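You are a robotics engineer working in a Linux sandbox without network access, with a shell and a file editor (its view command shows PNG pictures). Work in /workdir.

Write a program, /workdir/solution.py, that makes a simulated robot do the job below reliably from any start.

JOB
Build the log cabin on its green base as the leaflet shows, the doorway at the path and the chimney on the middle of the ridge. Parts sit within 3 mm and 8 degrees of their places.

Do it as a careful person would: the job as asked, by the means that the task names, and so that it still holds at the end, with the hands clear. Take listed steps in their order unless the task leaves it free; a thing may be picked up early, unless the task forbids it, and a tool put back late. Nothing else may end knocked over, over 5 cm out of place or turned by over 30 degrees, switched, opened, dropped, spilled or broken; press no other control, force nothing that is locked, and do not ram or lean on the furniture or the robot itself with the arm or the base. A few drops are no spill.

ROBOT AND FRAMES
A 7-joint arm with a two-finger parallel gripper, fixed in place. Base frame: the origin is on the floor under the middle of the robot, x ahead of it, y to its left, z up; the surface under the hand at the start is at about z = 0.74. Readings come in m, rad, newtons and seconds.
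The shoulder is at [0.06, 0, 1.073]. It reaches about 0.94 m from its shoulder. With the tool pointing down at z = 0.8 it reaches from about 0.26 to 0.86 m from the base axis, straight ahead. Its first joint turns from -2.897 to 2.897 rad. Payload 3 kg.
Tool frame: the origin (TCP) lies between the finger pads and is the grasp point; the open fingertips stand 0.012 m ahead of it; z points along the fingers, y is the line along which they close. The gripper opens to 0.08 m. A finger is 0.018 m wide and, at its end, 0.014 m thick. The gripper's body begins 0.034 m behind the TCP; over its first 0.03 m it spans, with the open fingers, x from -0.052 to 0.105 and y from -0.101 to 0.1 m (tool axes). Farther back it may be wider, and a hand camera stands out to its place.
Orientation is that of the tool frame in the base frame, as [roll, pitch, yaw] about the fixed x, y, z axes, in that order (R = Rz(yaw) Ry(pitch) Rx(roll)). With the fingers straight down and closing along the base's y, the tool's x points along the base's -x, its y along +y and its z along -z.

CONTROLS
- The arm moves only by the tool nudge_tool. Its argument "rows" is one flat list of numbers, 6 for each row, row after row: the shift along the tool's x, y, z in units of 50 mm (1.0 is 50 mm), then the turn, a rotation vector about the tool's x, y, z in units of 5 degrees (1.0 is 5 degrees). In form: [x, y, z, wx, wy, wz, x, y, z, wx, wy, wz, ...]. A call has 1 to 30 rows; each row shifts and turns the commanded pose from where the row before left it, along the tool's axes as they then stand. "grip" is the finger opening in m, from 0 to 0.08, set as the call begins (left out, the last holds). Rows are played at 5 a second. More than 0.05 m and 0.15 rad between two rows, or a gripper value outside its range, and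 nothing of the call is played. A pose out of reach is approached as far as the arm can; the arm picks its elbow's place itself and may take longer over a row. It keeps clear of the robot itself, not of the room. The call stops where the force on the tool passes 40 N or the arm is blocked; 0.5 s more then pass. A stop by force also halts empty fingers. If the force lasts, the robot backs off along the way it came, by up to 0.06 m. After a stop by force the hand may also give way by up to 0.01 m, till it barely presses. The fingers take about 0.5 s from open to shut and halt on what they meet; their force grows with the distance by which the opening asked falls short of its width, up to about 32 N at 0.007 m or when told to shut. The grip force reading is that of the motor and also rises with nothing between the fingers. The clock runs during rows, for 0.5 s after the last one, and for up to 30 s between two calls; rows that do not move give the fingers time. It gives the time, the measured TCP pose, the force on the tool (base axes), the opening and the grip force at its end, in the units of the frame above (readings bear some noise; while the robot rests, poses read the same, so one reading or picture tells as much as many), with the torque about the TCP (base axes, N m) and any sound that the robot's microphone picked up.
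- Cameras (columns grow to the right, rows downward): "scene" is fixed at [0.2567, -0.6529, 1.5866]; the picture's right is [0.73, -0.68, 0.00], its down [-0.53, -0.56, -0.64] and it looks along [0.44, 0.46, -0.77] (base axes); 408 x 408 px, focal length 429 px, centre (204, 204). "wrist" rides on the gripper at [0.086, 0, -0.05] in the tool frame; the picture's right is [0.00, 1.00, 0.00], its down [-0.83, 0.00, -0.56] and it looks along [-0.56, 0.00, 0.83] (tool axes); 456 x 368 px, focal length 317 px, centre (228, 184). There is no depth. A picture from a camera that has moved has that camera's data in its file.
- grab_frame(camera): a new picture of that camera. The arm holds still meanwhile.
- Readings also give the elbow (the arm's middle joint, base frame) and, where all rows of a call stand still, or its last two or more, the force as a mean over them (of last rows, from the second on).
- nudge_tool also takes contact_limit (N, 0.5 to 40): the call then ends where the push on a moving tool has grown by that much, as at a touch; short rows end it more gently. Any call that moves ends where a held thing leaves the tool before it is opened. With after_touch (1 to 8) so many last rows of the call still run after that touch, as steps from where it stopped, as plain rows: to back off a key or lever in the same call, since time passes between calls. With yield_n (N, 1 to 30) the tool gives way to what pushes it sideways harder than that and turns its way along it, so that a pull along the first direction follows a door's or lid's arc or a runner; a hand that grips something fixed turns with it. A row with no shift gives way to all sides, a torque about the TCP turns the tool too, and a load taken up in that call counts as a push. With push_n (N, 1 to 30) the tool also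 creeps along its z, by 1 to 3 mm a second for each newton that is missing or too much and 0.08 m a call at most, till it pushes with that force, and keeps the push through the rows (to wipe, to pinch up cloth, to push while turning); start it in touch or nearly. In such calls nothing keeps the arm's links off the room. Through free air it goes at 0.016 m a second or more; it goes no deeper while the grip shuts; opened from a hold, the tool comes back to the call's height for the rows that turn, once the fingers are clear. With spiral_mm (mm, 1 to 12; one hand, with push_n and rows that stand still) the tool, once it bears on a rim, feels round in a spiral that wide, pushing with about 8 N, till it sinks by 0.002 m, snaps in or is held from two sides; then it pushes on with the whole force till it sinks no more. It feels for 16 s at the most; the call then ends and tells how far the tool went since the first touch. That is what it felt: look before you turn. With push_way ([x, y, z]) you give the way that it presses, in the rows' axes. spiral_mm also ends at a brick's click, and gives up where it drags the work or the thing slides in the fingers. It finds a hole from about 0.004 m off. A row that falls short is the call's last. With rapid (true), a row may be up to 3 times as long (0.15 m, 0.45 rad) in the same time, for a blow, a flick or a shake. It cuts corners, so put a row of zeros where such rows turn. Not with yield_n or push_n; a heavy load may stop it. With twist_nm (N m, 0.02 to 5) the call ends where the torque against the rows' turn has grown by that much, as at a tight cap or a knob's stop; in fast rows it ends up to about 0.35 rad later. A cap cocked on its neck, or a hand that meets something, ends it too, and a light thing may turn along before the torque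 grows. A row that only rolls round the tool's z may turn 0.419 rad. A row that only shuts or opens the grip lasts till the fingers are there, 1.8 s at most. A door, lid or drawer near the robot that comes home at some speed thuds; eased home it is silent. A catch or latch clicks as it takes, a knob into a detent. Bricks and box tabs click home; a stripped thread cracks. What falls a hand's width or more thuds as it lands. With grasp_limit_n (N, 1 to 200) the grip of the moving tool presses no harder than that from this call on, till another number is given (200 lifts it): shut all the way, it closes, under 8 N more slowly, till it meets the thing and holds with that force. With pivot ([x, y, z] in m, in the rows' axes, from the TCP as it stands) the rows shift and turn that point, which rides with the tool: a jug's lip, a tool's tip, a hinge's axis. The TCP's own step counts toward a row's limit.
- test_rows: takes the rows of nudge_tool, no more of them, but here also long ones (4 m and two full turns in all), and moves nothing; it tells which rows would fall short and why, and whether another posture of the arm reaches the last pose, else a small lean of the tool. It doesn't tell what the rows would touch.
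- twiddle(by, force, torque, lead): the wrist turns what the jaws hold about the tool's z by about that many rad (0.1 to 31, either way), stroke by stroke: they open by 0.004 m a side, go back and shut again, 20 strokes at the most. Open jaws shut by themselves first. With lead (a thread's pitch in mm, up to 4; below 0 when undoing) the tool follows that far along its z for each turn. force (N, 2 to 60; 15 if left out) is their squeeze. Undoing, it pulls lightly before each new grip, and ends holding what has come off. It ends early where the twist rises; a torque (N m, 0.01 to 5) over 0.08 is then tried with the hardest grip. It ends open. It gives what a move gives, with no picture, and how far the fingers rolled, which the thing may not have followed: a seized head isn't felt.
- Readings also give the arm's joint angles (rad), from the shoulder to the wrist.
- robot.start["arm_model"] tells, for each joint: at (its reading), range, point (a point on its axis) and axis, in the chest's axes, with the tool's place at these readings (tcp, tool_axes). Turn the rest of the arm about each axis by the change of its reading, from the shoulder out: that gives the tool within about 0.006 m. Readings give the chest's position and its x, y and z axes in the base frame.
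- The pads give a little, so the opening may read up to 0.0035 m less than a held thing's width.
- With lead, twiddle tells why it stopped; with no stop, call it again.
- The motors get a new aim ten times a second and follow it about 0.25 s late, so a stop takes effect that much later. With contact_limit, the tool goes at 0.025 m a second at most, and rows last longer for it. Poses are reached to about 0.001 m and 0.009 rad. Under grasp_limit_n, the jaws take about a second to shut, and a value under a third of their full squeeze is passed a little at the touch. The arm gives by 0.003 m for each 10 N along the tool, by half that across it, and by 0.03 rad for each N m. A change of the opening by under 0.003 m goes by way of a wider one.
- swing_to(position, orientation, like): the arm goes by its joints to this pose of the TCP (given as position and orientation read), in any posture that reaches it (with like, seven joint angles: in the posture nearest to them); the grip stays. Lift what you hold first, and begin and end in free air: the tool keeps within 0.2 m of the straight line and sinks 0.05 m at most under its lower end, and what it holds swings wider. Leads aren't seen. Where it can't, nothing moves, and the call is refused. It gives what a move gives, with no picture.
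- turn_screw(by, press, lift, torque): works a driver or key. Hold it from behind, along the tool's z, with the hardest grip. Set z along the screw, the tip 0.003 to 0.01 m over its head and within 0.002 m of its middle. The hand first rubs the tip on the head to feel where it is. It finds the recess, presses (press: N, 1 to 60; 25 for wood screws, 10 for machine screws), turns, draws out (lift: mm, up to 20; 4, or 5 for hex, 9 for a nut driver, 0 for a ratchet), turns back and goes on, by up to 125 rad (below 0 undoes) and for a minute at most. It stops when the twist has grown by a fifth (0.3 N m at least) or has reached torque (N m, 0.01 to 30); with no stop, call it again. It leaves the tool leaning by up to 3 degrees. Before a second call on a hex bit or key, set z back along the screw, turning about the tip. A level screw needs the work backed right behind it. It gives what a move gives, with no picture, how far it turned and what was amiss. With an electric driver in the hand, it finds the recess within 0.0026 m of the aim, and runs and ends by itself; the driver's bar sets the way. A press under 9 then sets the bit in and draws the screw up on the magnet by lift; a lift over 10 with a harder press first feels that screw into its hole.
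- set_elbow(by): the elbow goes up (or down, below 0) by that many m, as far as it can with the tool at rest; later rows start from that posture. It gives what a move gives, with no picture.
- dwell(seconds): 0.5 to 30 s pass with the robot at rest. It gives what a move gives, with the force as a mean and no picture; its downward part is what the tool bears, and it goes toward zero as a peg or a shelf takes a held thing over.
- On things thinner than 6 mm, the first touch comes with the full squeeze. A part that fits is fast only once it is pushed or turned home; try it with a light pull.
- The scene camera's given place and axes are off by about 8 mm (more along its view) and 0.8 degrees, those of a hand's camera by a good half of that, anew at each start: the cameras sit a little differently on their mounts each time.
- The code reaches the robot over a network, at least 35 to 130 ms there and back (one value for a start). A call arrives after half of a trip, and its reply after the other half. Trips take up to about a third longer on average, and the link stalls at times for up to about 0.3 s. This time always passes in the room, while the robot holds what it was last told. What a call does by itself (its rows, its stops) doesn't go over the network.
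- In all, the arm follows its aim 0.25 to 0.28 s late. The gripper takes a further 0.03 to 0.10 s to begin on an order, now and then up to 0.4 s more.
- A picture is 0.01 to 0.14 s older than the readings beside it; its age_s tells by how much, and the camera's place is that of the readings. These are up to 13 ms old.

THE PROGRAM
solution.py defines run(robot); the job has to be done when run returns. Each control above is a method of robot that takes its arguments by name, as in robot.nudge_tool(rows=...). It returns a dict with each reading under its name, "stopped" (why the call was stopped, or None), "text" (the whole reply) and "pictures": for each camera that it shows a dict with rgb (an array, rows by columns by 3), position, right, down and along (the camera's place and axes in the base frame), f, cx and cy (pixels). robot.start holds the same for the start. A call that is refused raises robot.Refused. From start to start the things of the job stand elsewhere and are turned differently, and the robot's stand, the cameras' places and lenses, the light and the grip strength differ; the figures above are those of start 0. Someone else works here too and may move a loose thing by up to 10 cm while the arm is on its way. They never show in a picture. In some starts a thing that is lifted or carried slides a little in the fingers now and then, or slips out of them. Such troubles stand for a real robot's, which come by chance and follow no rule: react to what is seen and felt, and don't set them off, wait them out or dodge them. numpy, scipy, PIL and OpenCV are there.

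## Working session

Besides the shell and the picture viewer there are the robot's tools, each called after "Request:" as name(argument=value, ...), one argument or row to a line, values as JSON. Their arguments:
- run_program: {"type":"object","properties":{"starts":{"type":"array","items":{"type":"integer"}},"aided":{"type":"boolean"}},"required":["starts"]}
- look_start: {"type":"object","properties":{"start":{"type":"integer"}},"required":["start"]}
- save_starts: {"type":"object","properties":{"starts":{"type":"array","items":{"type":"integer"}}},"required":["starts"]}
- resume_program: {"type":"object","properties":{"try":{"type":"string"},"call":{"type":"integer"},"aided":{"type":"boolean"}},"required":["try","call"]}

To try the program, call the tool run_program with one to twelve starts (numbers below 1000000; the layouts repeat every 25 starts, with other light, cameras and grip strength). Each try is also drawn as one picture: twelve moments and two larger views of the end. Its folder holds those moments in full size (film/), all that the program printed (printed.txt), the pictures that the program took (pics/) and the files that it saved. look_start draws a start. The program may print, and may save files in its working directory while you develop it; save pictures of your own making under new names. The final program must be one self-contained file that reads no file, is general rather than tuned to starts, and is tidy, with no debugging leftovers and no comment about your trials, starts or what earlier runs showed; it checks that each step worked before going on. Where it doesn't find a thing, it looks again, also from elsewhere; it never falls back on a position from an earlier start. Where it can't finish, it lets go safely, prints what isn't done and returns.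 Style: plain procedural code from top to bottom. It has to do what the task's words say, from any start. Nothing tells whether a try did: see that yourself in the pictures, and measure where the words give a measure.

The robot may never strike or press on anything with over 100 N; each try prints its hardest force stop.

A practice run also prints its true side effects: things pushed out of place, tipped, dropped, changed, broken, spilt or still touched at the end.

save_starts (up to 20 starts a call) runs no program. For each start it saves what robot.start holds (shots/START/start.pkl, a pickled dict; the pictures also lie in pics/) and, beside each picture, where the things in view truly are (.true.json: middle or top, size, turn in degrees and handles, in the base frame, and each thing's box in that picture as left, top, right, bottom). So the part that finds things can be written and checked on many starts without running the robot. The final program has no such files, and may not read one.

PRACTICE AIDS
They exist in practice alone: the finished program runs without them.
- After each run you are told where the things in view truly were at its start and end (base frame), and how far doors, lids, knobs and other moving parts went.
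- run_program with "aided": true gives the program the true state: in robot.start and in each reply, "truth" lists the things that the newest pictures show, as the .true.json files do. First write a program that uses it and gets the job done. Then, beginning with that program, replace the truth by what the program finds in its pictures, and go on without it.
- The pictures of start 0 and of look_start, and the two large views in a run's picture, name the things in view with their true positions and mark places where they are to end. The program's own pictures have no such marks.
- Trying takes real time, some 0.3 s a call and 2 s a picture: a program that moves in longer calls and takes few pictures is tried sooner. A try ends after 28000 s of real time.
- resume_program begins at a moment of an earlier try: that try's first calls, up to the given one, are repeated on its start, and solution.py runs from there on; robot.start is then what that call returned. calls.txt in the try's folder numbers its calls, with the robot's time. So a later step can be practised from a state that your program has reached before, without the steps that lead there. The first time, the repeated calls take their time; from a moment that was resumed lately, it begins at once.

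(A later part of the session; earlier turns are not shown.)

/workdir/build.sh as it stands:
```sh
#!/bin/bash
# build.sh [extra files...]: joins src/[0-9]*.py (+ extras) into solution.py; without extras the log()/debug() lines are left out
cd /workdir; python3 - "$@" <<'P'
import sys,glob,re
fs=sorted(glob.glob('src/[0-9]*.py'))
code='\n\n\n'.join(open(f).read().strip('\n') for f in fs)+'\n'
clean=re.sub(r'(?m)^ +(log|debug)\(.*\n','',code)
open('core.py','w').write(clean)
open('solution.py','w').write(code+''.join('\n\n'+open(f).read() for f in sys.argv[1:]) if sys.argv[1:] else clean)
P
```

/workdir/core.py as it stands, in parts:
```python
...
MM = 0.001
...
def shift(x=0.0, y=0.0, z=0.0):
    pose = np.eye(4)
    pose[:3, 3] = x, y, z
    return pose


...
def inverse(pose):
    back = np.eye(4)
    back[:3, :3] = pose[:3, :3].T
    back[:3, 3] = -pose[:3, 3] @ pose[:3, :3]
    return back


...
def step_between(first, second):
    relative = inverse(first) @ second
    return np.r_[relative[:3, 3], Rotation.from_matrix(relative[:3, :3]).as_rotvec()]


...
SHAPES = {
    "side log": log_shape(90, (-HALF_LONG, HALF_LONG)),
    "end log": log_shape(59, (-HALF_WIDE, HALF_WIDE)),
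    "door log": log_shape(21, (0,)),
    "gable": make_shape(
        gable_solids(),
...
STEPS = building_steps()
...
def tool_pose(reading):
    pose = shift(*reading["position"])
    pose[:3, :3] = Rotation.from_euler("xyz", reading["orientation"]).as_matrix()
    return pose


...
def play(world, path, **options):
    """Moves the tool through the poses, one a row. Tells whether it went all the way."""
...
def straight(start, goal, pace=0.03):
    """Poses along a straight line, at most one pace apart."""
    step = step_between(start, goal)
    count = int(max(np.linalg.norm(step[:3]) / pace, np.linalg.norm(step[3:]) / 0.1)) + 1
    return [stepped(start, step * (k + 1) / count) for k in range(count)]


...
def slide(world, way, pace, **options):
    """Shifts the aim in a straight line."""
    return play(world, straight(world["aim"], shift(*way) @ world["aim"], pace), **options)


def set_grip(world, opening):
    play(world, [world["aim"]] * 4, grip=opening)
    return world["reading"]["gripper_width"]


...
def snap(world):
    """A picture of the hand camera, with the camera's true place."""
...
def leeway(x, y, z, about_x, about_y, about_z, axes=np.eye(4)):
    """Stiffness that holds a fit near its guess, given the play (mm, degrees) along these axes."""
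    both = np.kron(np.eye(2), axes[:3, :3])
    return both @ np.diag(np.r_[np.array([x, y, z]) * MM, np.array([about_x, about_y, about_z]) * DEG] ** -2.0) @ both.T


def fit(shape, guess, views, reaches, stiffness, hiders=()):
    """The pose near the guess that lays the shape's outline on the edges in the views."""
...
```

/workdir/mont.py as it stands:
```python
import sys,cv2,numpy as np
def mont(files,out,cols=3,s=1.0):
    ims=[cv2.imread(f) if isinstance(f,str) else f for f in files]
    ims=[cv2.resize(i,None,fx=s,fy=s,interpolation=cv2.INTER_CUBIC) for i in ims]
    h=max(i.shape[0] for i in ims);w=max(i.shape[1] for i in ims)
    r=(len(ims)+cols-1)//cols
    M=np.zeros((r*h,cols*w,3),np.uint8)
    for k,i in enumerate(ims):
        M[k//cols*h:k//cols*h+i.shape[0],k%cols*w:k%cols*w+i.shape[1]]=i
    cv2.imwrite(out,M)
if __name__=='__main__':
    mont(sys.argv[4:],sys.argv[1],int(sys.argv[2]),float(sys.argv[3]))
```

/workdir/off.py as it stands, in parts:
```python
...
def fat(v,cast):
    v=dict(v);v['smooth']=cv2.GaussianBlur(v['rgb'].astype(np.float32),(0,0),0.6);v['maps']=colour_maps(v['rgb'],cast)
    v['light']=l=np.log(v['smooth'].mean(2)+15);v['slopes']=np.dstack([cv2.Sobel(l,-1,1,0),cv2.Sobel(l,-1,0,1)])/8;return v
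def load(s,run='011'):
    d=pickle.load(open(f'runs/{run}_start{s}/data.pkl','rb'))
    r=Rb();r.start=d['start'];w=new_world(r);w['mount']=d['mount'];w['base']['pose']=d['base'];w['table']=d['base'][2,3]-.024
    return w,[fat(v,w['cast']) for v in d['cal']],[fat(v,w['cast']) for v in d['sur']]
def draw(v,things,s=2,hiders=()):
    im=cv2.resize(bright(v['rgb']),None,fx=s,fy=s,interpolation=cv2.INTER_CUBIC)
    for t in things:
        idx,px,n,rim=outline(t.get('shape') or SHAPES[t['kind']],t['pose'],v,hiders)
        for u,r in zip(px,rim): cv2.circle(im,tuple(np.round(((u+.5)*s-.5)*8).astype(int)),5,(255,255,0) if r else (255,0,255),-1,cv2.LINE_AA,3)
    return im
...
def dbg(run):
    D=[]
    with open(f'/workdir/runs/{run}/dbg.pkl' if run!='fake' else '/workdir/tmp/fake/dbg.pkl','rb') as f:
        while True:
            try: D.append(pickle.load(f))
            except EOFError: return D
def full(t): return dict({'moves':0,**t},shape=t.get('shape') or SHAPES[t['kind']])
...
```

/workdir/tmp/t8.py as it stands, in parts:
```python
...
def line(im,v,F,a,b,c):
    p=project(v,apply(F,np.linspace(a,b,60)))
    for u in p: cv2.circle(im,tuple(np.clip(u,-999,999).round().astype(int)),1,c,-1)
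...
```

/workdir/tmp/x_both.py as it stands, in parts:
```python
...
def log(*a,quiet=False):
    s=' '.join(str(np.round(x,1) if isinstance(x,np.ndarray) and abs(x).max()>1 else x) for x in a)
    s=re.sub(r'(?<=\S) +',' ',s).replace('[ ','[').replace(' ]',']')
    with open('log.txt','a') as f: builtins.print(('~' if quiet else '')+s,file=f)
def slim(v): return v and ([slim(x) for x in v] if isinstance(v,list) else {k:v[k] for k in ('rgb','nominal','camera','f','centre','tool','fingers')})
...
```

View /workdir/tmp/a.png

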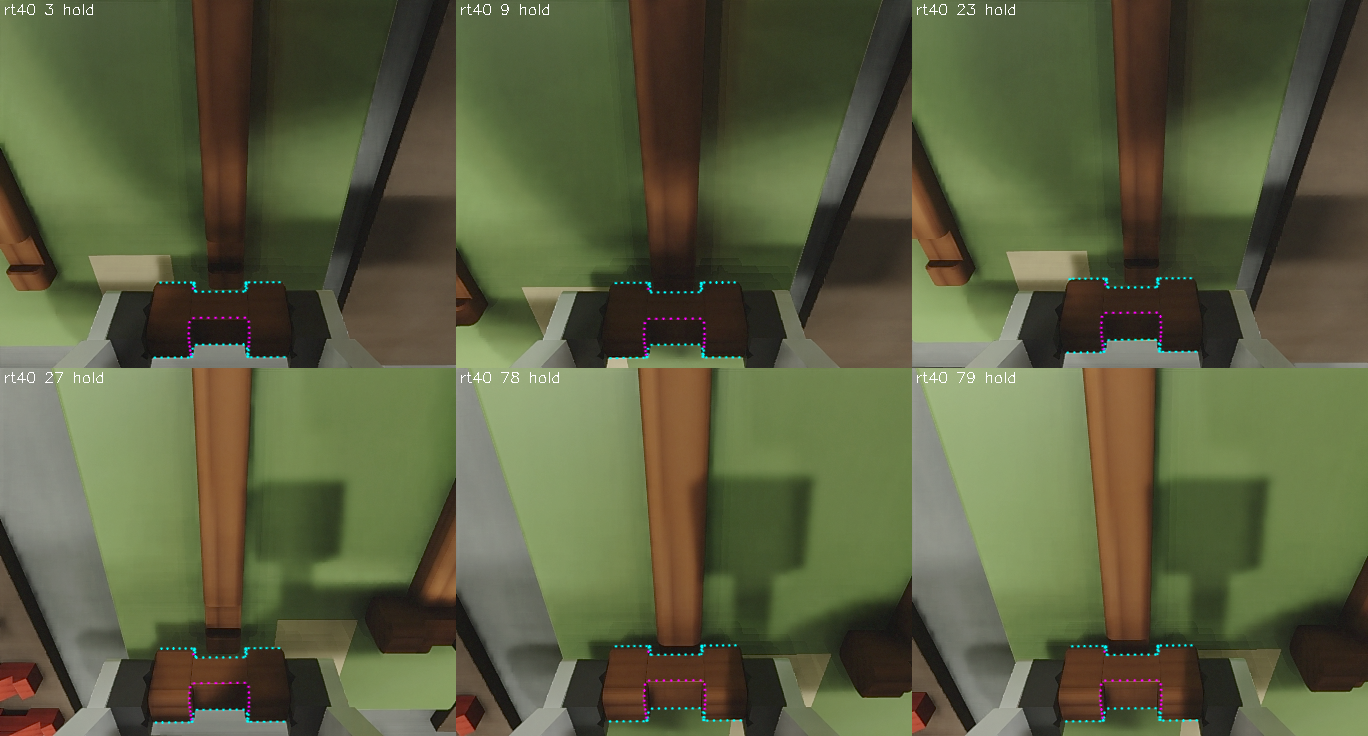

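```bash
cd /workdir; cat > tmp/z.py <<'E'
import sys
sys.path.insert(0,'/workdir')
from off import *
ims=[]
for a in sys.argv[1:]:
    r,idx=a.split(':');D=dbg(r)
    for i in idx.split(','):
        d=D[int(i)];v=dict(d['view']);v['rgb']=(255*(v['rgb']/255.)**.7).astype(np.uint8)
        im=draw(v,[d['part']],4)[255*4:368*4,130*4:310*4];cv2.putText(im,a[-20:-1][:11]+' '+i,(3,14),0,.5,(255,255,255),1);ims.append(im)
        print(i,step_between(np.eye(4),inverse(v['tool'])@d['part']['pose'])/U)
mont(ims,'/workdir/tmp/a.png',2,1)
E
python3 tmp/z.py 021_start40:3,23,27,79
```

```text
3 [  -0.57    0.01    5.16 -127.28  127.2    -0.1 ]
23 [  -0.18    0.02    6.52 -127.07  127.14   -0.37]
27 [  -1.     -0.2     6.29 -127.19  127.21   -0.17]
79 [   1.05   -0.16    5.41 -126.7   127.13   -0.71]
```

View /workdir/tmp/a.png

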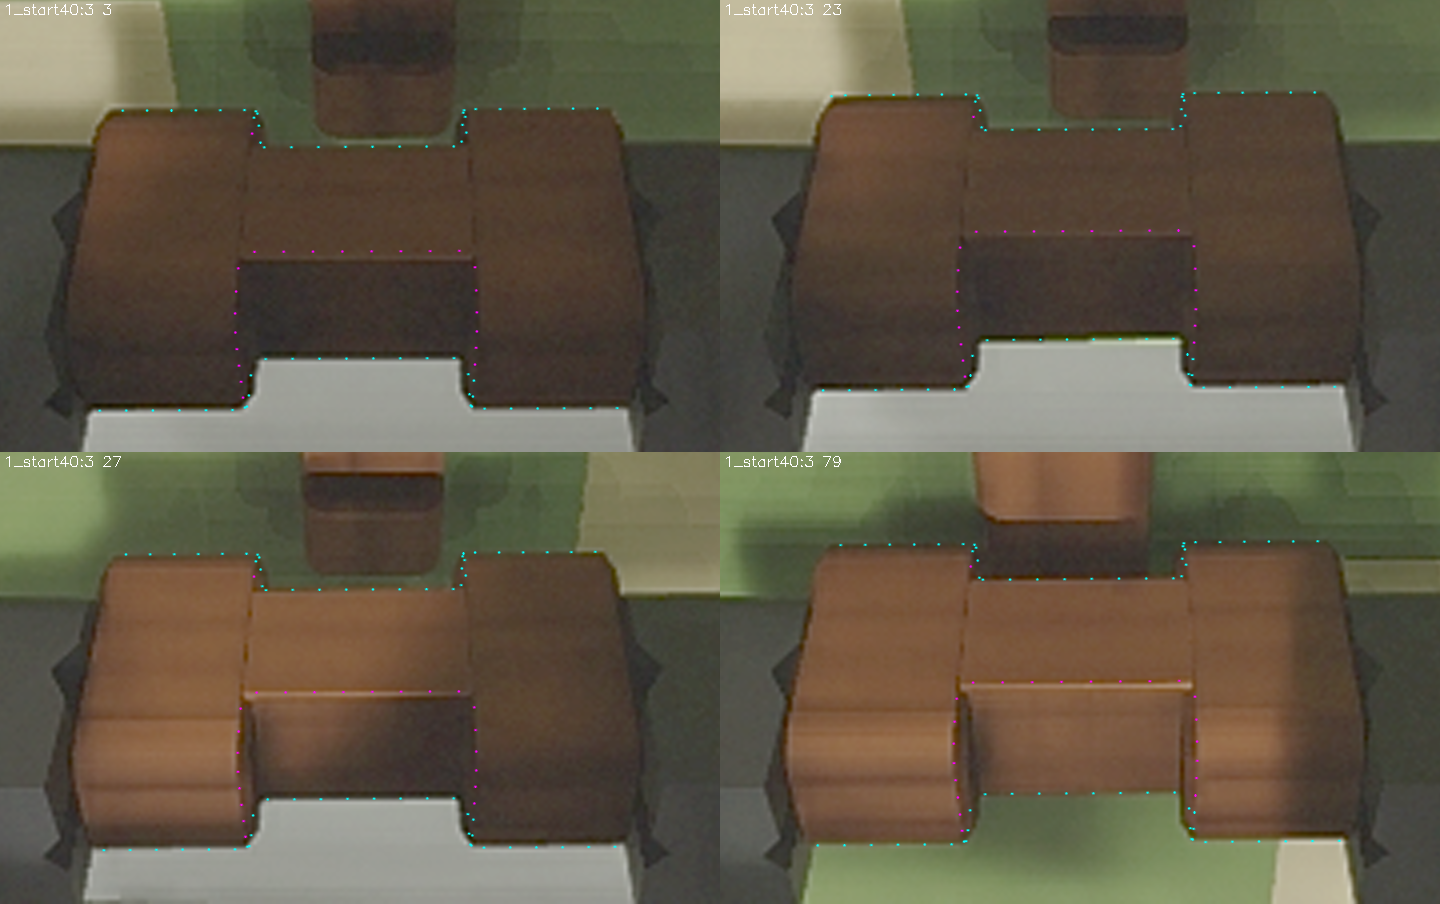

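```bash
cd /workdir; head -c 600 runs/021_start40/calls.txt; cat > tmp/z2.py <<'E'
import sys
sys.path.insert(0,'/workdir')
from off import *
for a in sys.argv[1:]:
    r,idx=a.split(':');D=dbg(r);lo,hi=map(int,idx.split('-'));print(a)
    s=''
    for i in range(lo,hi+1):
        d=D[i];v=d['view'];n=len(d['built'])-(d['tag']=='check')
        g=d['base']@shift(*STEPS[n][1][:3,3])
        t=(inverse(g)@v['tool'])[:3,3]/MM;p=(inverse(g)@d['part']['pose'])[:3,3]/MM
        if d['tag']=='hold':
            v=fat(v,d['cast']);b=fit(SHAPES['base'],d['base'],[v],(6,3,2),leeway(3,3,.001,.001,.001,.1),[(SHAPES['door log']['hull'],d['part']['pose'])])
            s+=' %d t(%.1f %.1f) p(%.1f %.1f) b(%.1f %.1f);'%(i,*t[:2],*p[:2],*step_between(d['base'],b)[:2]/MM)
        else: s+=' %d %s p(%.1f %.1f %.1f)'%(i,d['tag'],*p)
    print(s)
E
python3 tmp/z2.py 021_start40:3-16 021_start40:23-24 021_start40:27-40 021_start40:69-80 021_start34:3-11 021_start37:3-16 021_start42:3-16
```

```text
1 3.5 s nudge_tool
2 3.6 s grab_frame
3 8.6 s nudge_tool
4 8.7 s grab_frame
5 13.4 s nudge_tool
6 13.6 s grab_frame
7 19.2 s nudge_tool
8 19.3 s grab_frame
9 23.9 s nudge_tool
10 24.0 s grab_frame
11 29.0 s nudge_tool
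12 29.1 s grab_frame
13 32.3 s nudge_tool
14 32.5 s grab_frame
15 35.1 s nudge_tool
16 35.2 s grab_frame
17 37.5 s nudge_tool
18 37.6 s grab_frame
19 40.1 s nudge_tool
20 40.2 s grab_frame
21 42.9 s nudge_tool
22 43.1 s grab_frame
23 46.0 s nudge_tool
24 46.1 s grab_frame
25 49.2 s nudge_tool
26 49.3 s grab_frame
27 53.0 s nudge_tool
28 56.7 s swing_to
29 60.4 s nudge_tool
30 60.021_start40:3-16
 3 t(0.4 1.5) p(-0.1 1.4) b(0.4 -0.2); 4 t(0.7 1.0) p(0.2 0.8) b(0.7 -0.4); 5 t(-0.1 1.5) p(-0.6 1.4) b(0.4 -0.0); 6 t(0.3 -1.2) p(-0.2 -1.3) b(0.5 -0.3); 7 t(1.6 0.9) p(1.1 0.9) b(0.4 -0.0); 8 t(-0.7 0.3) p(-1.2 0.3) b(0.1 -0.2); 9 t(0.9 -1.2) p(0.4 -1.1) b(0.5 -0.3); 10 t(-0.4 -0.5) p(-0.9 -0.5) b(0.4 -0.2); 11 t(2.1 0.4) p(1.6 0.4) b(-0.0 -0.3); 12 t(0.2 1.6) p(-0.3 1.5) b(0.4 -0.2); 13 t(0.7 2.3) p(0.2 2.1) b(0.5 -0.2); 14 t(2.4 0.3) p(1.9 0.4) b(0.6 0.0); 15 t(-0.1 -1.2) p(-0.6 -1.2) b(0.7 -0.2); 16 t(0.8 0.4) p(0.3 0.4) b(0.6 -0.1);
021_start40:23-24
 23 t(0.4 3.1) p(0.3 3.0) b(0.6 -0.2); 24 check p(-0.6 0.3 -0.3)
021_start40:27-40
 27 t(0.5 0.5) p(-0.5 0.6) b(0.2 -0.0); 28 t(0.5 -0.1) p(-0.5 -0.0) b(-0.1 -0.2); 29 t(1.2 0.2) p(0.2 0.4) b(-0.3 0.1); 30 t(1.6 -1.7) p(0.5 -1.8) b(0.3 -0.1); 31 t(2.6 0.6) p(1.5 0.6) b(-0.1 0.0); 32 t(-0.3 -0.4) p(-1.4 -0.2) b(-0.1 0.1); 33 t(0.5 1.9) p(-0.6 2.0) b(-0.2 -0.2); 34 t(-0.2 1.4) p(-1.3 1.4) b(-1.1 -0.1); 35 t(0.1 -1.1) p(-1.1 -1.1) b(0.0 0.0); 36 t(3.6 -0.3) p(2.4 -0.2) b(-0.3 -0.1); 37 t(1.7 1.2) p(0.6 1.3) b(-0.0 0.3); 38 t(-1.0 0.7) p(-2.2 0.6) b(-0.2 -0.0); 39 t(3.6 -0.3) p(2.4 -0.1) b(-0.4 0.0); 40 t(1.1 -1.9) p(-0.2 -1.6) b(0.3 0.1);
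021_start40:69-80
 69 t(2.7 0.9) p(3.9 0.8) b(-0.2 0.1); 70 t(-0.2 0.3) p(1.0 0.4) b(0.3 -0.1); 71 t(-2.7 0.4) p(-1.5 0.7) b(-0.1 0.1); 72 t(-1.5 0.5) p(-0.3 0.7) b(0.3 -0.3); 73 t(-0.8 -2.2) p(0.4 -2.2) b(-0.1 -0.2); 74 t(-0.3 -1.2) p(0.9 -1.1) b(0.3 -0.1); 75 t(-0.2 1.6) p(1.0 1.6) b(-0.6 -0.2); 76 t(-2.8 -0.4) p(-1.6 -0.3) b(-0.1 -0.0); 77 t(-1.6 2.2) p(-0.4 2.2) b(-0.1 0.0); 78 t(0.7 1.0) p(1.8 1.0) b(-0.9 0.0); 79 t(-1.4 -1.4) p(-0.3 -1.3) b(-0.2 0.1); 80 check p(-0.5 0.6 -0.7)
021_start34:3-11
 3 t(0.6 -0.3) p(0.4 -0.3) b(-0.1 0.3); 4 t(0.6 0.2) p(0.4 0.3) b(0.2 0.4); 5 t(-1.6 -0.3) p(-1.8 -0.1) b(-0.3 0.2); 6 t(-0.6 -1.3) p(-0.8 -1.0) b(-0.0 0.2); 7 t(-0.3 1.1) p(-0.5 1.1) b(0.1 0.1); 8 t(1.0 -1.3) p(0.9 -1.1) b(0.1 0.1); 9 t(1.7 0.2) p(1.5 0.5) b(-0.3 0.3); 10 t(-0.6 -1.7) p(-0.7 -1.3) b(0.0 0.2); 11 check p(0.0 -0.5 -0.1)
021_start37:3-16
 3 t(-0.8 0.7) p(-0.8 0.4) b(0.5 -0.0); 4 t(0.4 0.4) p(0.4 0.2) b(0.6 0.1); 5 t(-0.2 -1.3) p(-0.2 -1.4) b(0.6 0.1); 6 t(-1.4 0.0) p(-1.4 -0.1) b(0.6 -0.1); 7 t(1.5 -0.1) p(1.4 -0.2) b(0.4 0.2); 8 t(-0.4 1.2) p(-0.5 1.1) b(0.8 0.0); 9 t(-0.2 -0.9) p(-0.3 -1.0) b(0.6 -0.2); 10 t(1.8 -1.0) p(1.7 -1.1) b(0.4 0.0); 11 t(1.0 1.0) p(0.8 0.9) b(0.6 -0.2); 12 t(-1.7 2.0) p(-1.8 1.7) b(0.5 0.1); 13 t(0.1 -1.6) p(0.0 -1.8) b(0.7 0.1); 14 t(-0.0 2.0) p(-0.1 1.9) b(0.2 0.1); 15 t(-1.6 -0.5) p(-1.8 -0.6) b(0.5 -0.0); 16 t(-1.3 0.6) p(-1.5 0.5) b(0.5 -0.1);
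021_start42:3-16
 3 t(-1.2 0.8) p(-1.6 0.9) b(-0.6 -0.2); 4 t(1.1 -0.1) p(1.4 0.2) b(-0.5 0.1); 5 t(-0.6 0.9) p(-0.3 1.1) b(-0.2 0.1); 6 t(-1.3 -0.2) p(-1.2 0.0) b(0.2 0.1); 7 t(0.6 0.9) p(0.7 0.9) b(-0.4 -0.0); 8 t(-1.3 1.1) p(-1.2 1.1) b(0.0 0.0); 9 t(-1.2 -1.6) p(-1.0 -1.6) b(0.0 -0.3); 10 t(0.6 -1.7) p(0.8 -1.7) b(-0.2 -0.0); 11 t(0.3 1.6) p(0.4 1.9) b(-0.7 -0.1); 12 t(-1.3 1.2) p(-1.2 1.4) b(-0.3 0.5); 13 t(1.1 0.5) p(1.3 0.7) b(0.0 0.6); 14 t(0.6 -1.8) p(0.7 -1.6) b(-0.2 0.6); 15 t(-0.6 -1.5) p(-0.4 -1.1) b(-0.3 0.5); 16 t(-1.5 1.8) p(-1.3 2.1) b(-0.5 0.7);
```

```bash
cd /workdir; grep -E "^[0-9]|seat|width" runs/021_start40/log.txt | head -42 | sed -E 's/ +/ /g' | cut -c1-130
```

```text
0 door log t 65.7 from [650.9 118.9 759.7] [0. 0.01 1.] grasp [0. 0. 6.] [0. 0. -1.] 62 True
~ width 0.0413 [-0.1, -0.1, -1.3] [0.62 0.48] [0.22 0.38]
 seat [0.2 -0.7 3.6 0.1 0. -0.1] [-0.6, -0.1, -0.3] 0.0413 es on the row's line, as far along as the tool got
 seat [0.1 0.5 3.5 -0.1 0. 0.4] [0.1, 0.6, 0.6] 0.0413 es on the row's line, as far along as the tool got
 seat [0. 0.5 3.6 -0.1 0. -0.1] [-0.5, -1.1, 0.0] 0.0413 es on the row's line, as far along as the tool got
 seat [0. -0.3 4.1 0.2 0. -0.1] [-0.1, 0.5, 0.1] 0.0413 es on the row's line, as far along as the tool got
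 seat [-0.3 -0.1 3.8 0. 0. -0.1] [-0.2, -0.2, 1.6] 0.0413 es on the row's line, as far along as the tool got
 seat [-0.2 0.5 4.1 0.1 -0. 0.4] [-0.7, -0.4, -0.6] 0.0413 es on the row's line, as far along as the tool got
 seat [0.3 0.1 3.8 -0.2 0.1 -0.1] [0.1, 0.2, 0.4] 0.0413 es on the row's line, as far along as the tool got
 seat [0. 0.7 4.2 0.2 -0.3 -0.1] [0.9, 0.8, 1.9] 0.0413 es on the row's line, as far along as the tool got
 seat [-0.5 0.1 4.9 -0. -0.2 -0.] [-0.7, -0.3, 0.1] 0.0413 es on the row's line, as far along as the tool got
 seat [0.6 0.5 5. 0.1 0.2 -0.1] [-0.3, 0.1, -0.4] 0.0413 es on the row's line, as far along as the tool got
 seat [-0.7 -0.1 4.7 -0.2 -0.2 -0.] [-0.4, 0.5, 0.3] 0.0413 es on the row's line, as far along as the tool got
 seat [0.4 -0.5 3.7 0.1 0.1 -0.] [-0.1, -0.6, 0.8] 0.0413 es on the row's line, as far along as the tool got
 seat [-0.6 0.3 3.4 -0.1 0.1 -0.] [0.1, -0.5, 0.2] 0.0413 es on the row's line, as far along as the tool got
 seat [0.2 0.5 3.8 0.2 -0.2 -0.] [0.0, -0.3, 0.7] 0.0413 es on the row's line, as far along as the tool got
 seat [-0.13 0.2 -0.46 0.17 0.06 0.15] [0.1, 0.5, 0.6] 0.0413 es on the row's line, as far along as the tool got
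0 door log t 213.9 from [527.1 118.7 759.7] [0. -0. 1.] grasp [0. 0. 6.] [0. 0. -1.] 62 True
~ width 0.0415 [-1.1, -0.3, 0.0] [0.17 -0.82] [0.2 -1.]
 seat [-0.15 0.04 0.24 0.11 -0.04 -0.02] [-0.1, 0.1, 0.0] 0.0415 es on the row's line, as far along as the tool got
1 door log t 244.5 from [354.9 345. 750.4] [-0. 0. 1.] grasp [0. 0. 6.] [0. 0. -1.] 62 True
~ width 0.0414 [-0.8, -0.1, 0.6] [0.9 -1.] [0.9 -1.]
 seat [-0.1 0.3 4.7 -0.1 0.1 -0.] [0.3, 0.3, -0.8] 0.0414 es on the row's line, as far along as the tool got
 seat [0.4 0.7 4.3 0.1 0.1 -0.] [-0.5, 0.0, -0.9] 0.0414 es on the row's line, as far along as the tool got
 seat [-0.3 -0.3 4.8 0.2 0.1 -0.] [0.2, -0.7, 1.0] 0.0414 es on the row's line, as far along as the tool got
 seat [0.2 0.2 4. 0.1 0.1 -0.] [0.7, -0.4, 0.1] 0.0414 es on the row's line, as far along as the tool got
 seat [-0.4 -0.2 5.2 0.1 0.1 -0.] [0.7, 0.3, 0.1] 0.0414 es on the row's line, as far along as the tool got
 seat [-0.2 -0.3 5.1 -0.1 0.1 0.] [0.0, -0.3, -0.6] 0.0414 es on the row's line, as far along as the tool got
 seat [0.5 0.1 6.9 0. 0.1 0.] [-0.4, 0.9, -0.4] 0.0414 es on the row's line, as far along as the tool got
 seat [0.1 0.1 4.3 0.2 0.1 -0.1] [-0.1, 0.1, 0.4] 0.0414 es on the row's line, as far along as the tool got
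 seat [-0. 0.3 4.2 0.1 0. -0.1] [0.7, -0.8, 0.4] 0.0414 es on the row's line, as far along as the tool got
 seat [-0.5 0.5 4.6 -0.2 -0.3 -0.] [0.3, -0.7, -0.3] 0.0414 es on the row's line, as far along as the tool got
 seat [-0.7 0.9 5.3 -0.1 -0.3 -0.] [-0.3, -0.6, 0.1] 0.0414 es on the row's line, as far along as the tool got
 seat [0.2 0.6 4.5 0. 0.1 -0.] [-0.1, -0.6, -0.2] 0.0414 es on the row's line, as far along as the tool got
 seat [-0. 0.7 4.4 -0. 0.1 0.1] [-0.7, 0.0, 0.4] 0.0414 es on the row's line, as far along as the tool got
 seat [0.2 0.1 4.7 0.1 0.1 -0.] [0.6, -0.1, 0.3] 0.0414 es on the row's line, as far along as the tool got
 seat [-0.62 -0.65 -0.14 0.14 0.19 0.11] [-0.1, 0.6, 1.3] 0.0414 es on the row's line, as far along as the tool got
1 door log t 387.9 from [355.7 344.5 750.7] [-0. 0. 1.] grasp [0. 0. 6.] [0. 0. -1.] 62 True
~ width 0.0414 [-0.1, -1.1, -0.8] [0.61 0.49] [0.31 0.59]
 seat [0. -0. 4. -0.2 -0.1 0.3] [-0.5, 0.0, -0.1] 0.0414 es on the row's line, as far along as the tool got
 seat [-0.3 0.6 5.2 -0.2 -0.1 -0.2] [-1.6, -0.3, -0.6] 0.0414 es on the row's line, as far along as the tool got
 seat [-0.2 0.1 4.2 0. -0.2 -0.1] [-0.7, -0.8, -0.1] 0.0414 es on the row's line, as far along as the tool got
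```

```bash
cd /workdir; cat > tmp/callat.py <<'E'
import sys
sys.path.insert(0,'/workdir')
from off import *
D=dbg(sys.argv[1])
C=[l.split() for l in open(f'/workdir/runs/{sys.argv[1]}/calls.txt')]
for i in sys.argv[2:]:
    t=D[int(i)]['clock'];print(i,D[int(i)]['tag'],t,[c[0] for c in C if c[3]=='grab_frame' and abs(float(c[1])-t)<.6])
E
python3 tmp/callat.py 021_start40 3 4; python3 tmp/callat.py 021_start37 4
cat > tmp/x_fun.py <<'E'
def run(robot):
    t=tool_pose(robot.start);w=dict(robot=robot,reading=robot.start,tool=t,aim=t)
    home=t.copy();rng=np.random.default_rng(0);R=[]
    def rel(): return ((inverse(home)@w['tool'])[:3,3]/MM).round(1)
    for k in range(70):
        o=rng.uniform(-2.6,2.6,2)*MM
        g=home@shift(*o)
        play(w,[g,g]);slide(w,(0,0,-11*MM),1.2*MM,contact_limit=4)
        R.append(rel());slide(w,(0,0,home[2,3]-w['aim'][2,3]),4*MM)
    np.save('taps.npy',np.array(R))
    for o in ((1.5,0),(-1.5,0),(0,1.5),(0,-1.5),(2,2),(-2,-2)):
        g=home@shift(*np.array(o)*MM);play(w,[g,g]);slide(w,(0,0,-11*MM),1.2*MM,contact_limit=4);a=rel();c=w['reading']['clock']
        play(w,[w['aim']]*3,push_n=6,spiral_mm=3)
        print('spiral',a,rel(),round(w['reading']['clock']-c,1),w['reading']['wrist_force'],w['reading']['text'][-150:].replace('\n',' '))
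        w['aim']=w['tool'];slide(w,(0,0,home[2,3]-w['aim'][2,3]),4*MM)
    for o in ((1.5,0),(-1.5,0),(0,1.5),(0,-1.5),(2,2),(-2,-2)):
        g=home@shift(*np.array(o)*MM);play(w,[g,g]);slide(w,(0,0,-11*MM),1.2*MM,contact_limit=4);a=rel();c=w['reading']['clock']
        play(w,[w['aim']]*10,push_n=10,yield_n=1)
        print('yield',a,rel(),round(w['reading']['clock']-c,1),w['reading']['wrist_force'])
        w['aim']=w['tool'];slide(w,(0,0,home[2,3]-w['aim'][2,3]),4*MM)
E
cat x_dbg.py tmp/x_fun.py > tmp/x_both.py; ./build.sh tmp/x_both.py
```

```text
3 hold 99.0 ['44']
4 hold 105.1 ['49']
4 hold 90.3 ['46']
```

Request:
resume_program(
  try="021_start40",
  call=49,
)

```text
start 40: the program ran to its end; ended at 454 s after 258 calls; force stops 0; side effects: door log is still touched; picture: runs/022_start40/film.png
truly, at the start (base frame, m): cabin base middle [0.567, -0.022, 0.757], turned 90.0 degrees; side wall log middle [0.464, 0.244, 0.75], turned 82.0 degrees; side wall log middle [0.552, 0.263, 0.759], turned -90.0 degrees; side wall log middle [0.597, 0.263, 0.759], turned -90.0 degrees; side wall log middle [0.642, 0.263, 0.759], turned -90.0 degrees; side wall log middle [0.688, 0.301, 0.759], turned 84.0 degrees; side wall log middle [0.796, 0.303, 0.755], turned -45.0 degrees; door log middle [0.527, 0.119, 0.759], turned -90.0 degrees; end wall log middle [0.471, -0.158, 0.757], turned 171.0 degrees; door log middle [0.575, 0.137, 0.759], turned 119.0 degrees; end wall log middle [0.553, -0.229, 0.759], turned -90.0 degrees; door log middle [0.651, 0.119, 0.759], turned -90.0 degrees; end wall log middle [0.598, -0.229, 0.759], turned -90.0 degrees; door log middle [0.678, 0.175, 0.759], turned -91.0 degrees; end wall log middle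 [0.643, -0.229, 0.759], turned -90.0 degrees; cabin gable middle [0.688, -0.229, 0.77], turned -90.0 degrees
truly, at the end (base frame, m): cabin base middle [0.56, -0.024, 0.757], turned 91.0 degrees; side wall log middle [0.464, 0.244, 0.75], turned 82.0 degrees; side wall log middle [0.552, 0.263, 0.759], turned -90.0 degrees; side wall log middle [0.597, 0.263, 0.759], turned -90.0 degrees; side wall log middle [0.642, 0.263, 0.759], turned -90.0 degrees; side wall log middle [0.688, 0.301, 0.759], turned 84.0 degrees; side wall log middle [0.796, 0.303, 0.755], turned -45.0 degrees; door log middle [0.527, 0.119, 0.759], turned -90.0 degrees; end wall log middle [0.471, -0.158, 0.757], turned 171.0 degrees; door log middle [0.575, 0.137, 0.759], turned 119.0 degrees; end wall log middle [0.553, -0.229, 0.759], turned -90.0 degrees; door log middle [0.622, 0.016, 0.779], turned -90.0 degrees; end wall log middle [0.598, -0.229, 0.759], turned -90.0 degrees; door log middle [0.678, 0.175, 0.759], turned -91.0 degrees; roof panel middle [0.644, -0.359, 0.76], turned 0.0 degrees; chimney middle [0.42, -0.27, 0.761], turned -11.0 degrees
spiral [ 2.5 -0.1  3.1] [1.7 0.3 7.4] 7.7 [3.1, 0.8, -1.2] .0001, 1.0, 0.0], [0.0001, 0.0, 1.0]] stopped in row 3: it sank and bears again, or is held from two sides; the commanded pose is now the measured one
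spiral [-1.5 -0.   2.6] [ 2.3 -1.4  7.6] 11.3 [-0.3, -0.2, -0.1] 0], [0.0, 1.0, 0.0], [0.0, 0.0, 1.0]] stopped in row 3: it sank and bears again, or is held from two sides; the commanded pose is now the measured one
spiral [0.2 1.4 0.4] [1.2 0.9 7.8] 8.1 [-0.1, -0.2, 0.7] 0], [0.0, 1.0, 0.0], [0.0, 0.0, 1.0]] stopped in row 3: it sank and bears again, or is held from two sides; the commanded pose is now the measured one
spiral [-0.1 -0.7  3.1] [7.6 0.1 7.7] 8.4 [-0.3, 2.3, 0.7] 0], [0.0, 1.0, 0.0], [0.0, 0.0, 1.0]] stopped in row 3: it sank and bears again, or is held from two sides; the commanded pose is now the measured one
spiral [1.3 1.4 1.1] [ 1.4 -1.4  3. ] 5.6 [-1.2, 0.2, 0.9] 0001, 1.0, 0.0], [-0.0001, 0.0, 1.0]] stopped in row 3: it sank and bears again, or is held from two sides; the commanded pose is now the measured one
spiral [-2.2 -2.1  1.1] [-3.9 -2.7  3. ] 7.6 [-0.6, -1.8, 1.5] 0], [0.0, 1.0, 0.0], [0.0, 0.0, 1.0]] stopped in row 3: it sank and bears again, or is held from two sides; the commanded pose is now the measured one
yield [ 2.1 -0.9 -0.8] [ 1.6 -1.5  0.4] 2.6 [0.0, -0.9, 9.7]
yield [ 0.8 -1.5  0.7] [ 1.5 -2.3  3.6] 2.6 [-2.2, 0.6, 9.4]
yield [ 1.2 -0.3  3.3] [ 1.1 -0.4  3.4] 2.6 [0.3, 0.6, 9.2]
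yield [ 1.6 -0.5  3.3] [ 1.4 -0.7  3.4] 2.7 [-0.7, -0.3, 10.7]
yield [ 3.1 -0.4  3.1] [ 3.2 -0.6  3.2] 2.6 [-2.4, -0.3, 11.0]
yield [-0.6 -1.5  3.3] [-0.6 -1.4  3.3] 2.6 [0.4, -0.5, 11.0]
```

```bash
cd /workdir; cat > tmp/z3.py <<'E'
import numpy as np,cv2,sys
R=np.load(f'/workdir/runs/{sys.argv[1]}/taps.npy')
im=np.full((640,640,3),255,np.uint8)
for k in range(-3,4):
    cv2.line(im,(320+k*90,0),(320+k*90,640),(220,220,220));cv2.line(im,(0,320+k*90),(640,320+k*90),(220,220,220))
for n,(x,y,z) in enumerate(R):
    p=(int(320+x*90),int(320+y*90));c=(0,160,0) if z>5 else (0,0,200) if z<2.4 else (200,0,0)
    cv2.circle(im,p,3,c,-1);cv2.putText(im,'%.1f'%z,(p[0]+3,p[1]-3),0,.4,c,1)
cv2.imwrite('/workdir/tmp/a.png',im)
print([(n,*r) for n,r in enumerate(R.tolist()) if r[2]>5])
E
python3 tmp/z3.py 022_start40
```

```text
[(4, 0.3, 2.0, 7.4), (22, -0.3, 1.7, 6.0), (41, 1.1, 2.4, 7.4), (43, 1.1, 1.6, 7.5), (45, 1.2, 2.2, 7.3), (47, 1.2, 2.1, 7.4), (49, 1.8, 1.9, 7.3)]
```

View /workdir/tmp/a.png

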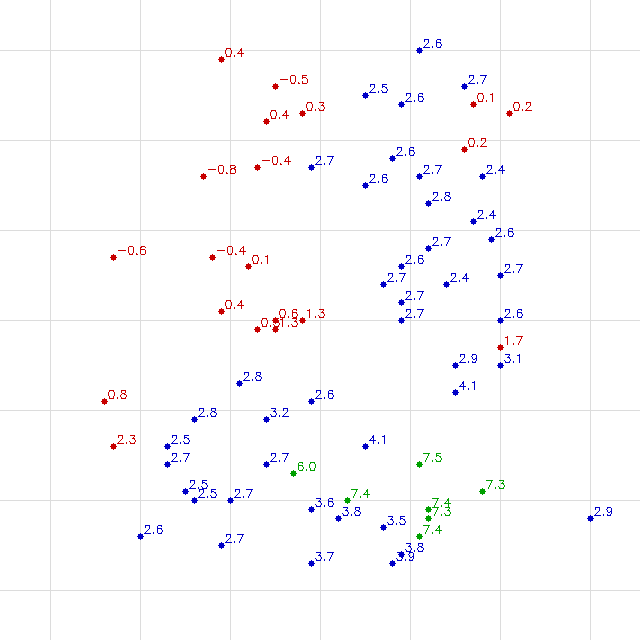

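```bash
cd /workdir; cat > tmp/x_fun.py <<'E'
def run(robot):
    t=tool_pose(robot.start);w=dict(robot=robot,reading=robot.start,tool=t,aim=t)
    home=t@shift(1*MM,1.5*MM);rng=np.random.default_rng(1);R=[]
    def rel(): return ((inverse(home)@w['tool'])[:3,3]/MM).round(1)
    for k in range(45):
        o=rng.uniform(-2,2,2)*MM
        g=home@shift(*o)
        play(w,[g,g]);a=rel();slide(w,(0,0,-11*MM),1.2*MM,contact_limit=4)
        r=[a,rel()]
        for lim in (4,8,12):
            if r[-1][2]<6.5:
                slide(w,(0,0,-6*MM),1.2*MM,contact_limit=lim);r.append(rel())
        log(k,a[:2],r[1][:2],[float(x[2]) for x in r[1:]],r[-1][:2])
        slide(w,(0,0,home[2,3]-w['aim'][2,3]),4*MM)
E
cat x_dbg.py tmp/x_fun.py > tmp/x_both.py; ./build.sh tmp/x_both.py
```

```text
(no output)
```

Request:
resume_program(
  try="021_start40",
  call=49,
)

```text
start 40: the program ran to its end; ended at 456 s after 253 calls; force stops 0; side effects: door log is still touched; picture: runs/023_start40/film.png
truly, at the start (base frame, m): cabin base middle [0.567, -0.022, 0.757], turned 90.0 degrees; side wall log middle [0.464, 0.244, 0.75], turned 82.0 degrees; side wall log middle [0.552, 0.263, 0.759], turned -90.0 degrees; side wall log middle [0.597, 0.263, 0.759], turned -90.0 degrees; side wall log middle [0.642, 0.263, 0.759], turned -90.0 degrees; side wall log middle [0.688, 0.301, 0.759], turned 84.0 degrees; side wall log middle [0.796, 0.303, 0.755], turned -45.0 degrees; door log middle [0.527, 0.119, 0.759], turned -90.0 degrees; end wall log middle [0.471, -0.158, 0.757], turned 171.0 degrees; door log middle [0.575, 0.137, 0.759], turned 119.0 degrees; end wall log middle [0.553, -0.229, 0.759], turned -90.0 degrees; door log middle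 [0.651, 0.119, 0.759], turned -90.0 degrees; end wall log middle [0.598, -0.229, 0.759], turned -90.0 degrees; door log middle [0.678, 0.175, 0.759], turned -91.0 degrees; end wall log middle [0.643, -0.229, 0.759], turned -90.0 degrees; cabin gable middle [0.688, -0.229, 0.77], turned -90.0 degrees
truly, at the end (base frame, m): cabin base middle [0.564, -0.022, 0.757], turned 91.0 degrees; side wall log middle [0.464, 0.244, 0.75], turned 82.0 degrees; side wall log middle [0.552, 0.263, 0.759], turned -90.0 degrees; side wall log middle [0.597, 0.263, 0.759], turned -90.0 degrees; side wall log middle [0.642, 0.263, 0.759], turned -90.0 degrees; side wall log middle [0.688, 0.301, 0.759], turned 84.0 degrees; side wall log middle [0.796, 0.303, 0.755], turned -45.0 degrees; door log middle [0.527, 0.119, 0.759], turned -90.0 degrees; end wall log middle [0.471, -0.158, 0.757], turned 171.0 degrees; door log middle [0.575, 0.137, 0.759], turned 119.0 degrees; end wall log middle [0.553, -0.229, 0.759], turned -90.0 degrees; door log middle [0.621, 0.018, 0.782], turned -90.0 degrees; end wall log middle [0.598, -0.229, 0.759], turned -90.0 degrees; door log middle [0.678, 0.175, 0.759], turned -91.0 degrees; roof panel middle [0.644, -0.359, 0.76], turned 0.0 degrees; chimney middle [0.42, -0.27, 0.761], turned -11.0 degrees
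```

```bash
cd /workdir; cat runs/023_start40/log.txt
```

```text
0 [-0.2 2.4] [-0.7 2.3] [2.6, 3.1, 3.0, 3.3] [-0.1 1.3]
1 [-0. 2.5] [-0.5 2.8] [2.5, 2.5, 2.5, 2.8] [-1.5 3.2]
2 [-1.1 0.2] [-0.5 -0.7] [3.6, 4.3, 7.3] [-1.3 -0.1]
3 [0.7 -0.4] [0.3 -0.7] [3.4, 3.5, 3.6, 4.9] [-0.3 0.]
4 [1.8 -2.2] [1.1 -2.1] [2.5, 2.5, 2.5, 2.7] [0.6 -2.]
5 [1.2 0.2] [0.7 0.6] [7.2] [0.7 0.6]
6 [0.1 0.8] [-0.1 0.6] [3.4, 3.3, 3.5, 3.6] [-0. 0.7]
7 [-1.1 -0.] [-1. 0.] [2.8, 2.7, 2.9, 3.0] [-0.8 0.]
8 [-1.7 -0.9] [-1.6 -0.1] [2.5, 2.4, 2.4, 2.6] [-1.8 -0.1]
9 [-0.4 -1.3] [0. -2.2] [2.8, 2.8, 2.8, 2.9] [-0.1 -2.1]
10 [-0. -0.3] [-0.5 0.] [3.7, 3.7, 7.5] [-0. -0.1]
11 [-0.2 1.9] [0.4 1.7] [3.3, 3.7, 3.9, 8.0] [0.7 1.1]
12 [2.1 2.2] [1.3 1.9] [3.8, 4.0, 7.6] [1. 1.3]
13 [1.6 -0.9] [1.1 -1.4] [3.1, 3.2, 3.2, 3.2] [0.6 -1.3]
14 [-1. 2.2] [-1.1 2.1] [2.2, 3.1, 3.1, 3.1] [-1.7 1.9]
15 [0.6 -1.6] [0.4 -0.9] [2.5, 3.2, 3.2, 3.5] [0.2 -0.3]
16 [0.6 0.2] [0.8 0.7] [4.3, 4.3, 4.3, 4.3] [0.7 0.7]
17 [-0. 1.4] [-0.2 1.5] [3.6, 4.2, 4.3, 8.0] [0.8 0.7]
18 [-2. 0.1] [-1.7 0.8] [3.3, 3.3, 3.5, 3.5] [-2.4 0.7]
19 [-0.1 -1.8] [0.2 -1.4] [2.2, 3.2, 3.2, 3.3] [0.6 -1.4]
20 [-0.1 1.5] [0.1 0.7] [4.4, 4.5, 4.5, 4.7] [0.3 0.6]
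21 [0.3 -1.] [0.5 -1.] [3.4, 3.4, 3.4, 3.4] [0.5 -1.]
22 [0.6 0.6] [1.6 0.] [4.6, 4.6, 8.0] [1.4 0.4]
23 [0.1 1.4] [-0.4 1.7] [3.8, 3.8, 4.0, 4.1] [-0.1 1.7]
24 [-2.4 0.8] [-2.2 0.6] [3.2, 3.2, 3.2, 3.3] [-2.2 0.8]
25 [0.6 1.3] [0.8 1.] [8.1] [0.8 1.]
26 [-1. 1.3] [-1. 1.7] [3.7, 3.7, 3.8, 3.9] [-0.7 1.5]
27 [-0.8 -2.1] [-1.5 -1.1] [0.9, 1.5, 1.4, 3.8] [-0.7 -0.2]
28 [0.3 0.] [0.2 0.] [4.9, 5.0, 8.3] [0.4 0.3]
29 [2.1 -1.1] [1.5 -0.7] [4.0, 4.0, 4.3, 8.6] [1.2 0.2]
30 [-0.6 -2.3] [0.1 -1.8] [2.3, 2.7, 2.8, 3.5] [0.7 -2.6]
31 [-0.7 0.5] [-0.8 0.2] [4.0, 4.0, 4.1, 4.2] [-0.6 0.1]
32 [2.1 -0.8] [1. 0.3] [8.5] [1. 0.3]
33 [-0.4 0.3] [-0.5 -0.3] [3.9, 4.0, 4.1, 4.2] [-0.3 -0.4]
34 [0.4 2.2] [1.2 1.9] [3.8, 4.0, 4.0, 4.1] [1.1 1.8]
35 [-2.4 0.5] [-2.2 0.2] [3.7, 3.7, 3.7, 3.7] [-2.1 0.3]
36 [2.1 -0.1] [1.6 -0.4] [8.6] [1.6 -0.4]
37 [0.3 -1.1] [1.2 -1.9] [3.7, 3.7, 3.7, 3.7] [1.3 -2.]
38 [0.5 1.8] [0.2 1.6] [3.9, 4.1, 4.1, 4.3] [0.3 1.3]
39 [1.4 1.9] [1.2 2.1] [3.9, 3.9, 3.9, 4.0] [1.4 2.4]
40 [0.2 -1.5] [1.1 -0.8] [4.5, 4.5, 4.6, 4.7] [0.6 -0.7]
41 [1.1 -1.8] [0.8 -1.5] [3.9, 3.9, 3.9, 3.9] [0.8 -1.5]
42 [2.2 -2.1] [2. -2.4] [3.8, 3.8, 3.7, 3.7] [1.9 -2.]
43 [1.9 -1.5] [0.7 -1.6] [3.2, 3.8, 4.0, 4.5] [0.8 -1.]
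44 [-0.3 -1.2] [0.1 -1.] [4.2, 4.2, 4.3, 4.3] [0.1 -1.]
```

```bash
cd /workdir; cat > tmp/x_fun.py <<'E'
def run(robot):
    t=tool_pose(robot.start);w=dict(robot=robot,reading=robot.start,tool=t,aim=t,cast=np.zeros(2),mount=np.eye(4))
    home=t@shift(0.3*MM,1.3*MM);rng=np.random.default_rng(2);V=[]
    def rel(): return ((inverse(home)@w['tool'])[:3,3]/MM).round(1)
    def up(): w['aim']=w['tool'];slide(w,(0,0,home[2,3]+3.5*MM-w['aim'][2,3]),4*MM)
    def tap(o):
        g=home@shift(*o,-3.5*MM)
        play(w,[g,g]);slide(w,(0,0,-14*MM),1.2*MM,contact_limit=3)
    up()
    for k in range(40):
        tap(rng.uniform(-1.5,1.5,2)*MM);V.append(dict(slim(snap(w)),rel=rel()));up()
    for k in range(10):
        tap(rng.uniform(-1.5,1.5,2)*MM);r=[rel()]
        for o in ((0,0),(1.2,0),(1.2,1.2),(0,1.2),(-1.2,1.2),(-1.2,0),(-1.2,-1.2),(0,-1.2),(1.2,-1.2),(0,0)):
            if r[-1][2]>5: break
            g=home@shift(*np.array(o)*MM,r[-1][2]*MM);w['aim']=w['tool']
            play(w,straight(w['aim'],g,.3*MM)+[g],push_n=2);r.append(rel())
        log('wipe',*[tuple(x.tolist()) for x in r]);V.append(dict(slim(snap(w)),rel=rel()));up()
    for k in range(10):
        tap(rng.uniform(-1.2,1.2,2)*MM);r=rel()
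        if 3<r[2]<5:
            set_grip(w,0.047);V.append(dict(slim(snap(w)),rel=rel()));log('open',len(V)-1,r)
            slide(w,(0,0,-(7.4-r[2])*MM),1.2*MM,contact_limit=3);set_grip(w,0)
        up()
    pickle.dump(V,open('v.pkl','wb'))
E
cat x_dbg.py tmp/x_fun.py > tmp/x_both.py; ./build.sh tmp/x_both.py
```

```text
(no output)
```

Request:
resume_program(
  try="021_start40",
  call=49,
)

```text
start 40: the program ran to its end; ended at 438 s after 265 calls; force stops 0; side effects: door log is still touched; picture: runs/024_start40/film.png
truly, at the start (base frame, m): cabin base middle [0.567, -0.022, 0.757], turned 90.0 degrees; side wall log middle [0.464, 0.244, 0.75], turned 82.0 degrees; side wall log middle [0.552, 0.263, 0.759], turned -90.0 degrees; side wall log middle [0.597, 0.263, 0.759], turned -90.0 degrees; side wall log middle [0.642, 0.263, 0.759], turned -90.0 degrees; side wall log middle [0.688, 0.301, 0.759], turned 84.0 degrees; side wall log middle [0.796, 0.303, 0.755], turned -45.0 degrees; door log middle [0.527, 0.119, 0.759], turned -90.0 degrees; end wall log middle [0.471, -0.158, 0.757], turned 171.0 degrees; door log middle [0.575, 0.137, 0.759], turned 119.0 degrees; end wall log middle [0.553, -0.229, 0.759], turned -90.0 degrees; door log middle [0.651, 0.119, 0.759], turned -90.0 degrees; end wall log middle [0.598, -0.229, 0.759], turned -90.0 degrees; door log middle [0.678, 0.175, 0.759], turned -91.0 degrees; end wall log middle [0.643, -0.229, 0.759], turned -90.0 degrees; cabin gable middle [0.688, -0.229, 0.77], turned -90.0 degrees
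truly, at the end (base frame, m): cabin base middle [0.565, -0.022, 0.757], turned 91.0 degrees; side wall log middle [0.464, 0.244, 0.75], turned 82.0 degrees; side wall log middle [0.552, 0.263, 0.759], turned -90.0 degrees; side wall log middle [0.597, 0.263, 0.759], turned -90.0 degrees; side wall log middle [0.642, 0.263, 0.759], turned -90.0 degrees; side wall log middle [0.688, 0.301, 0.759], turned 84.0 degrees; side wall log middle [0.796, 0.303, 0.755], turned -45.0 degrees; door log middle [0.527, 0.119, 0.759], turned -90.0 degrees; end wall log middle [0.471, -0.158, 0.757], turned 171.0 degrees; door log middle [0.575, 0.137, 0.759], turned 119.0 degrees; end wall log middle [0.553, -0.229, 0.759], turned -90.0 degrees; door log middle [0.619, 0.017, 0.784], turned -90.0 degrees; end wall log middle [0.598, -0.229, 0.759], turned -90.0 degrees; door log middle [0.678, 0.175, 0.759], turned -91.0 degrees; roof panel middle [0.644, -0.359, 0.76], turned 0.0 degrees; chimney middle [0.42, -0.27, 0.761], turned -11.0 degrees
```

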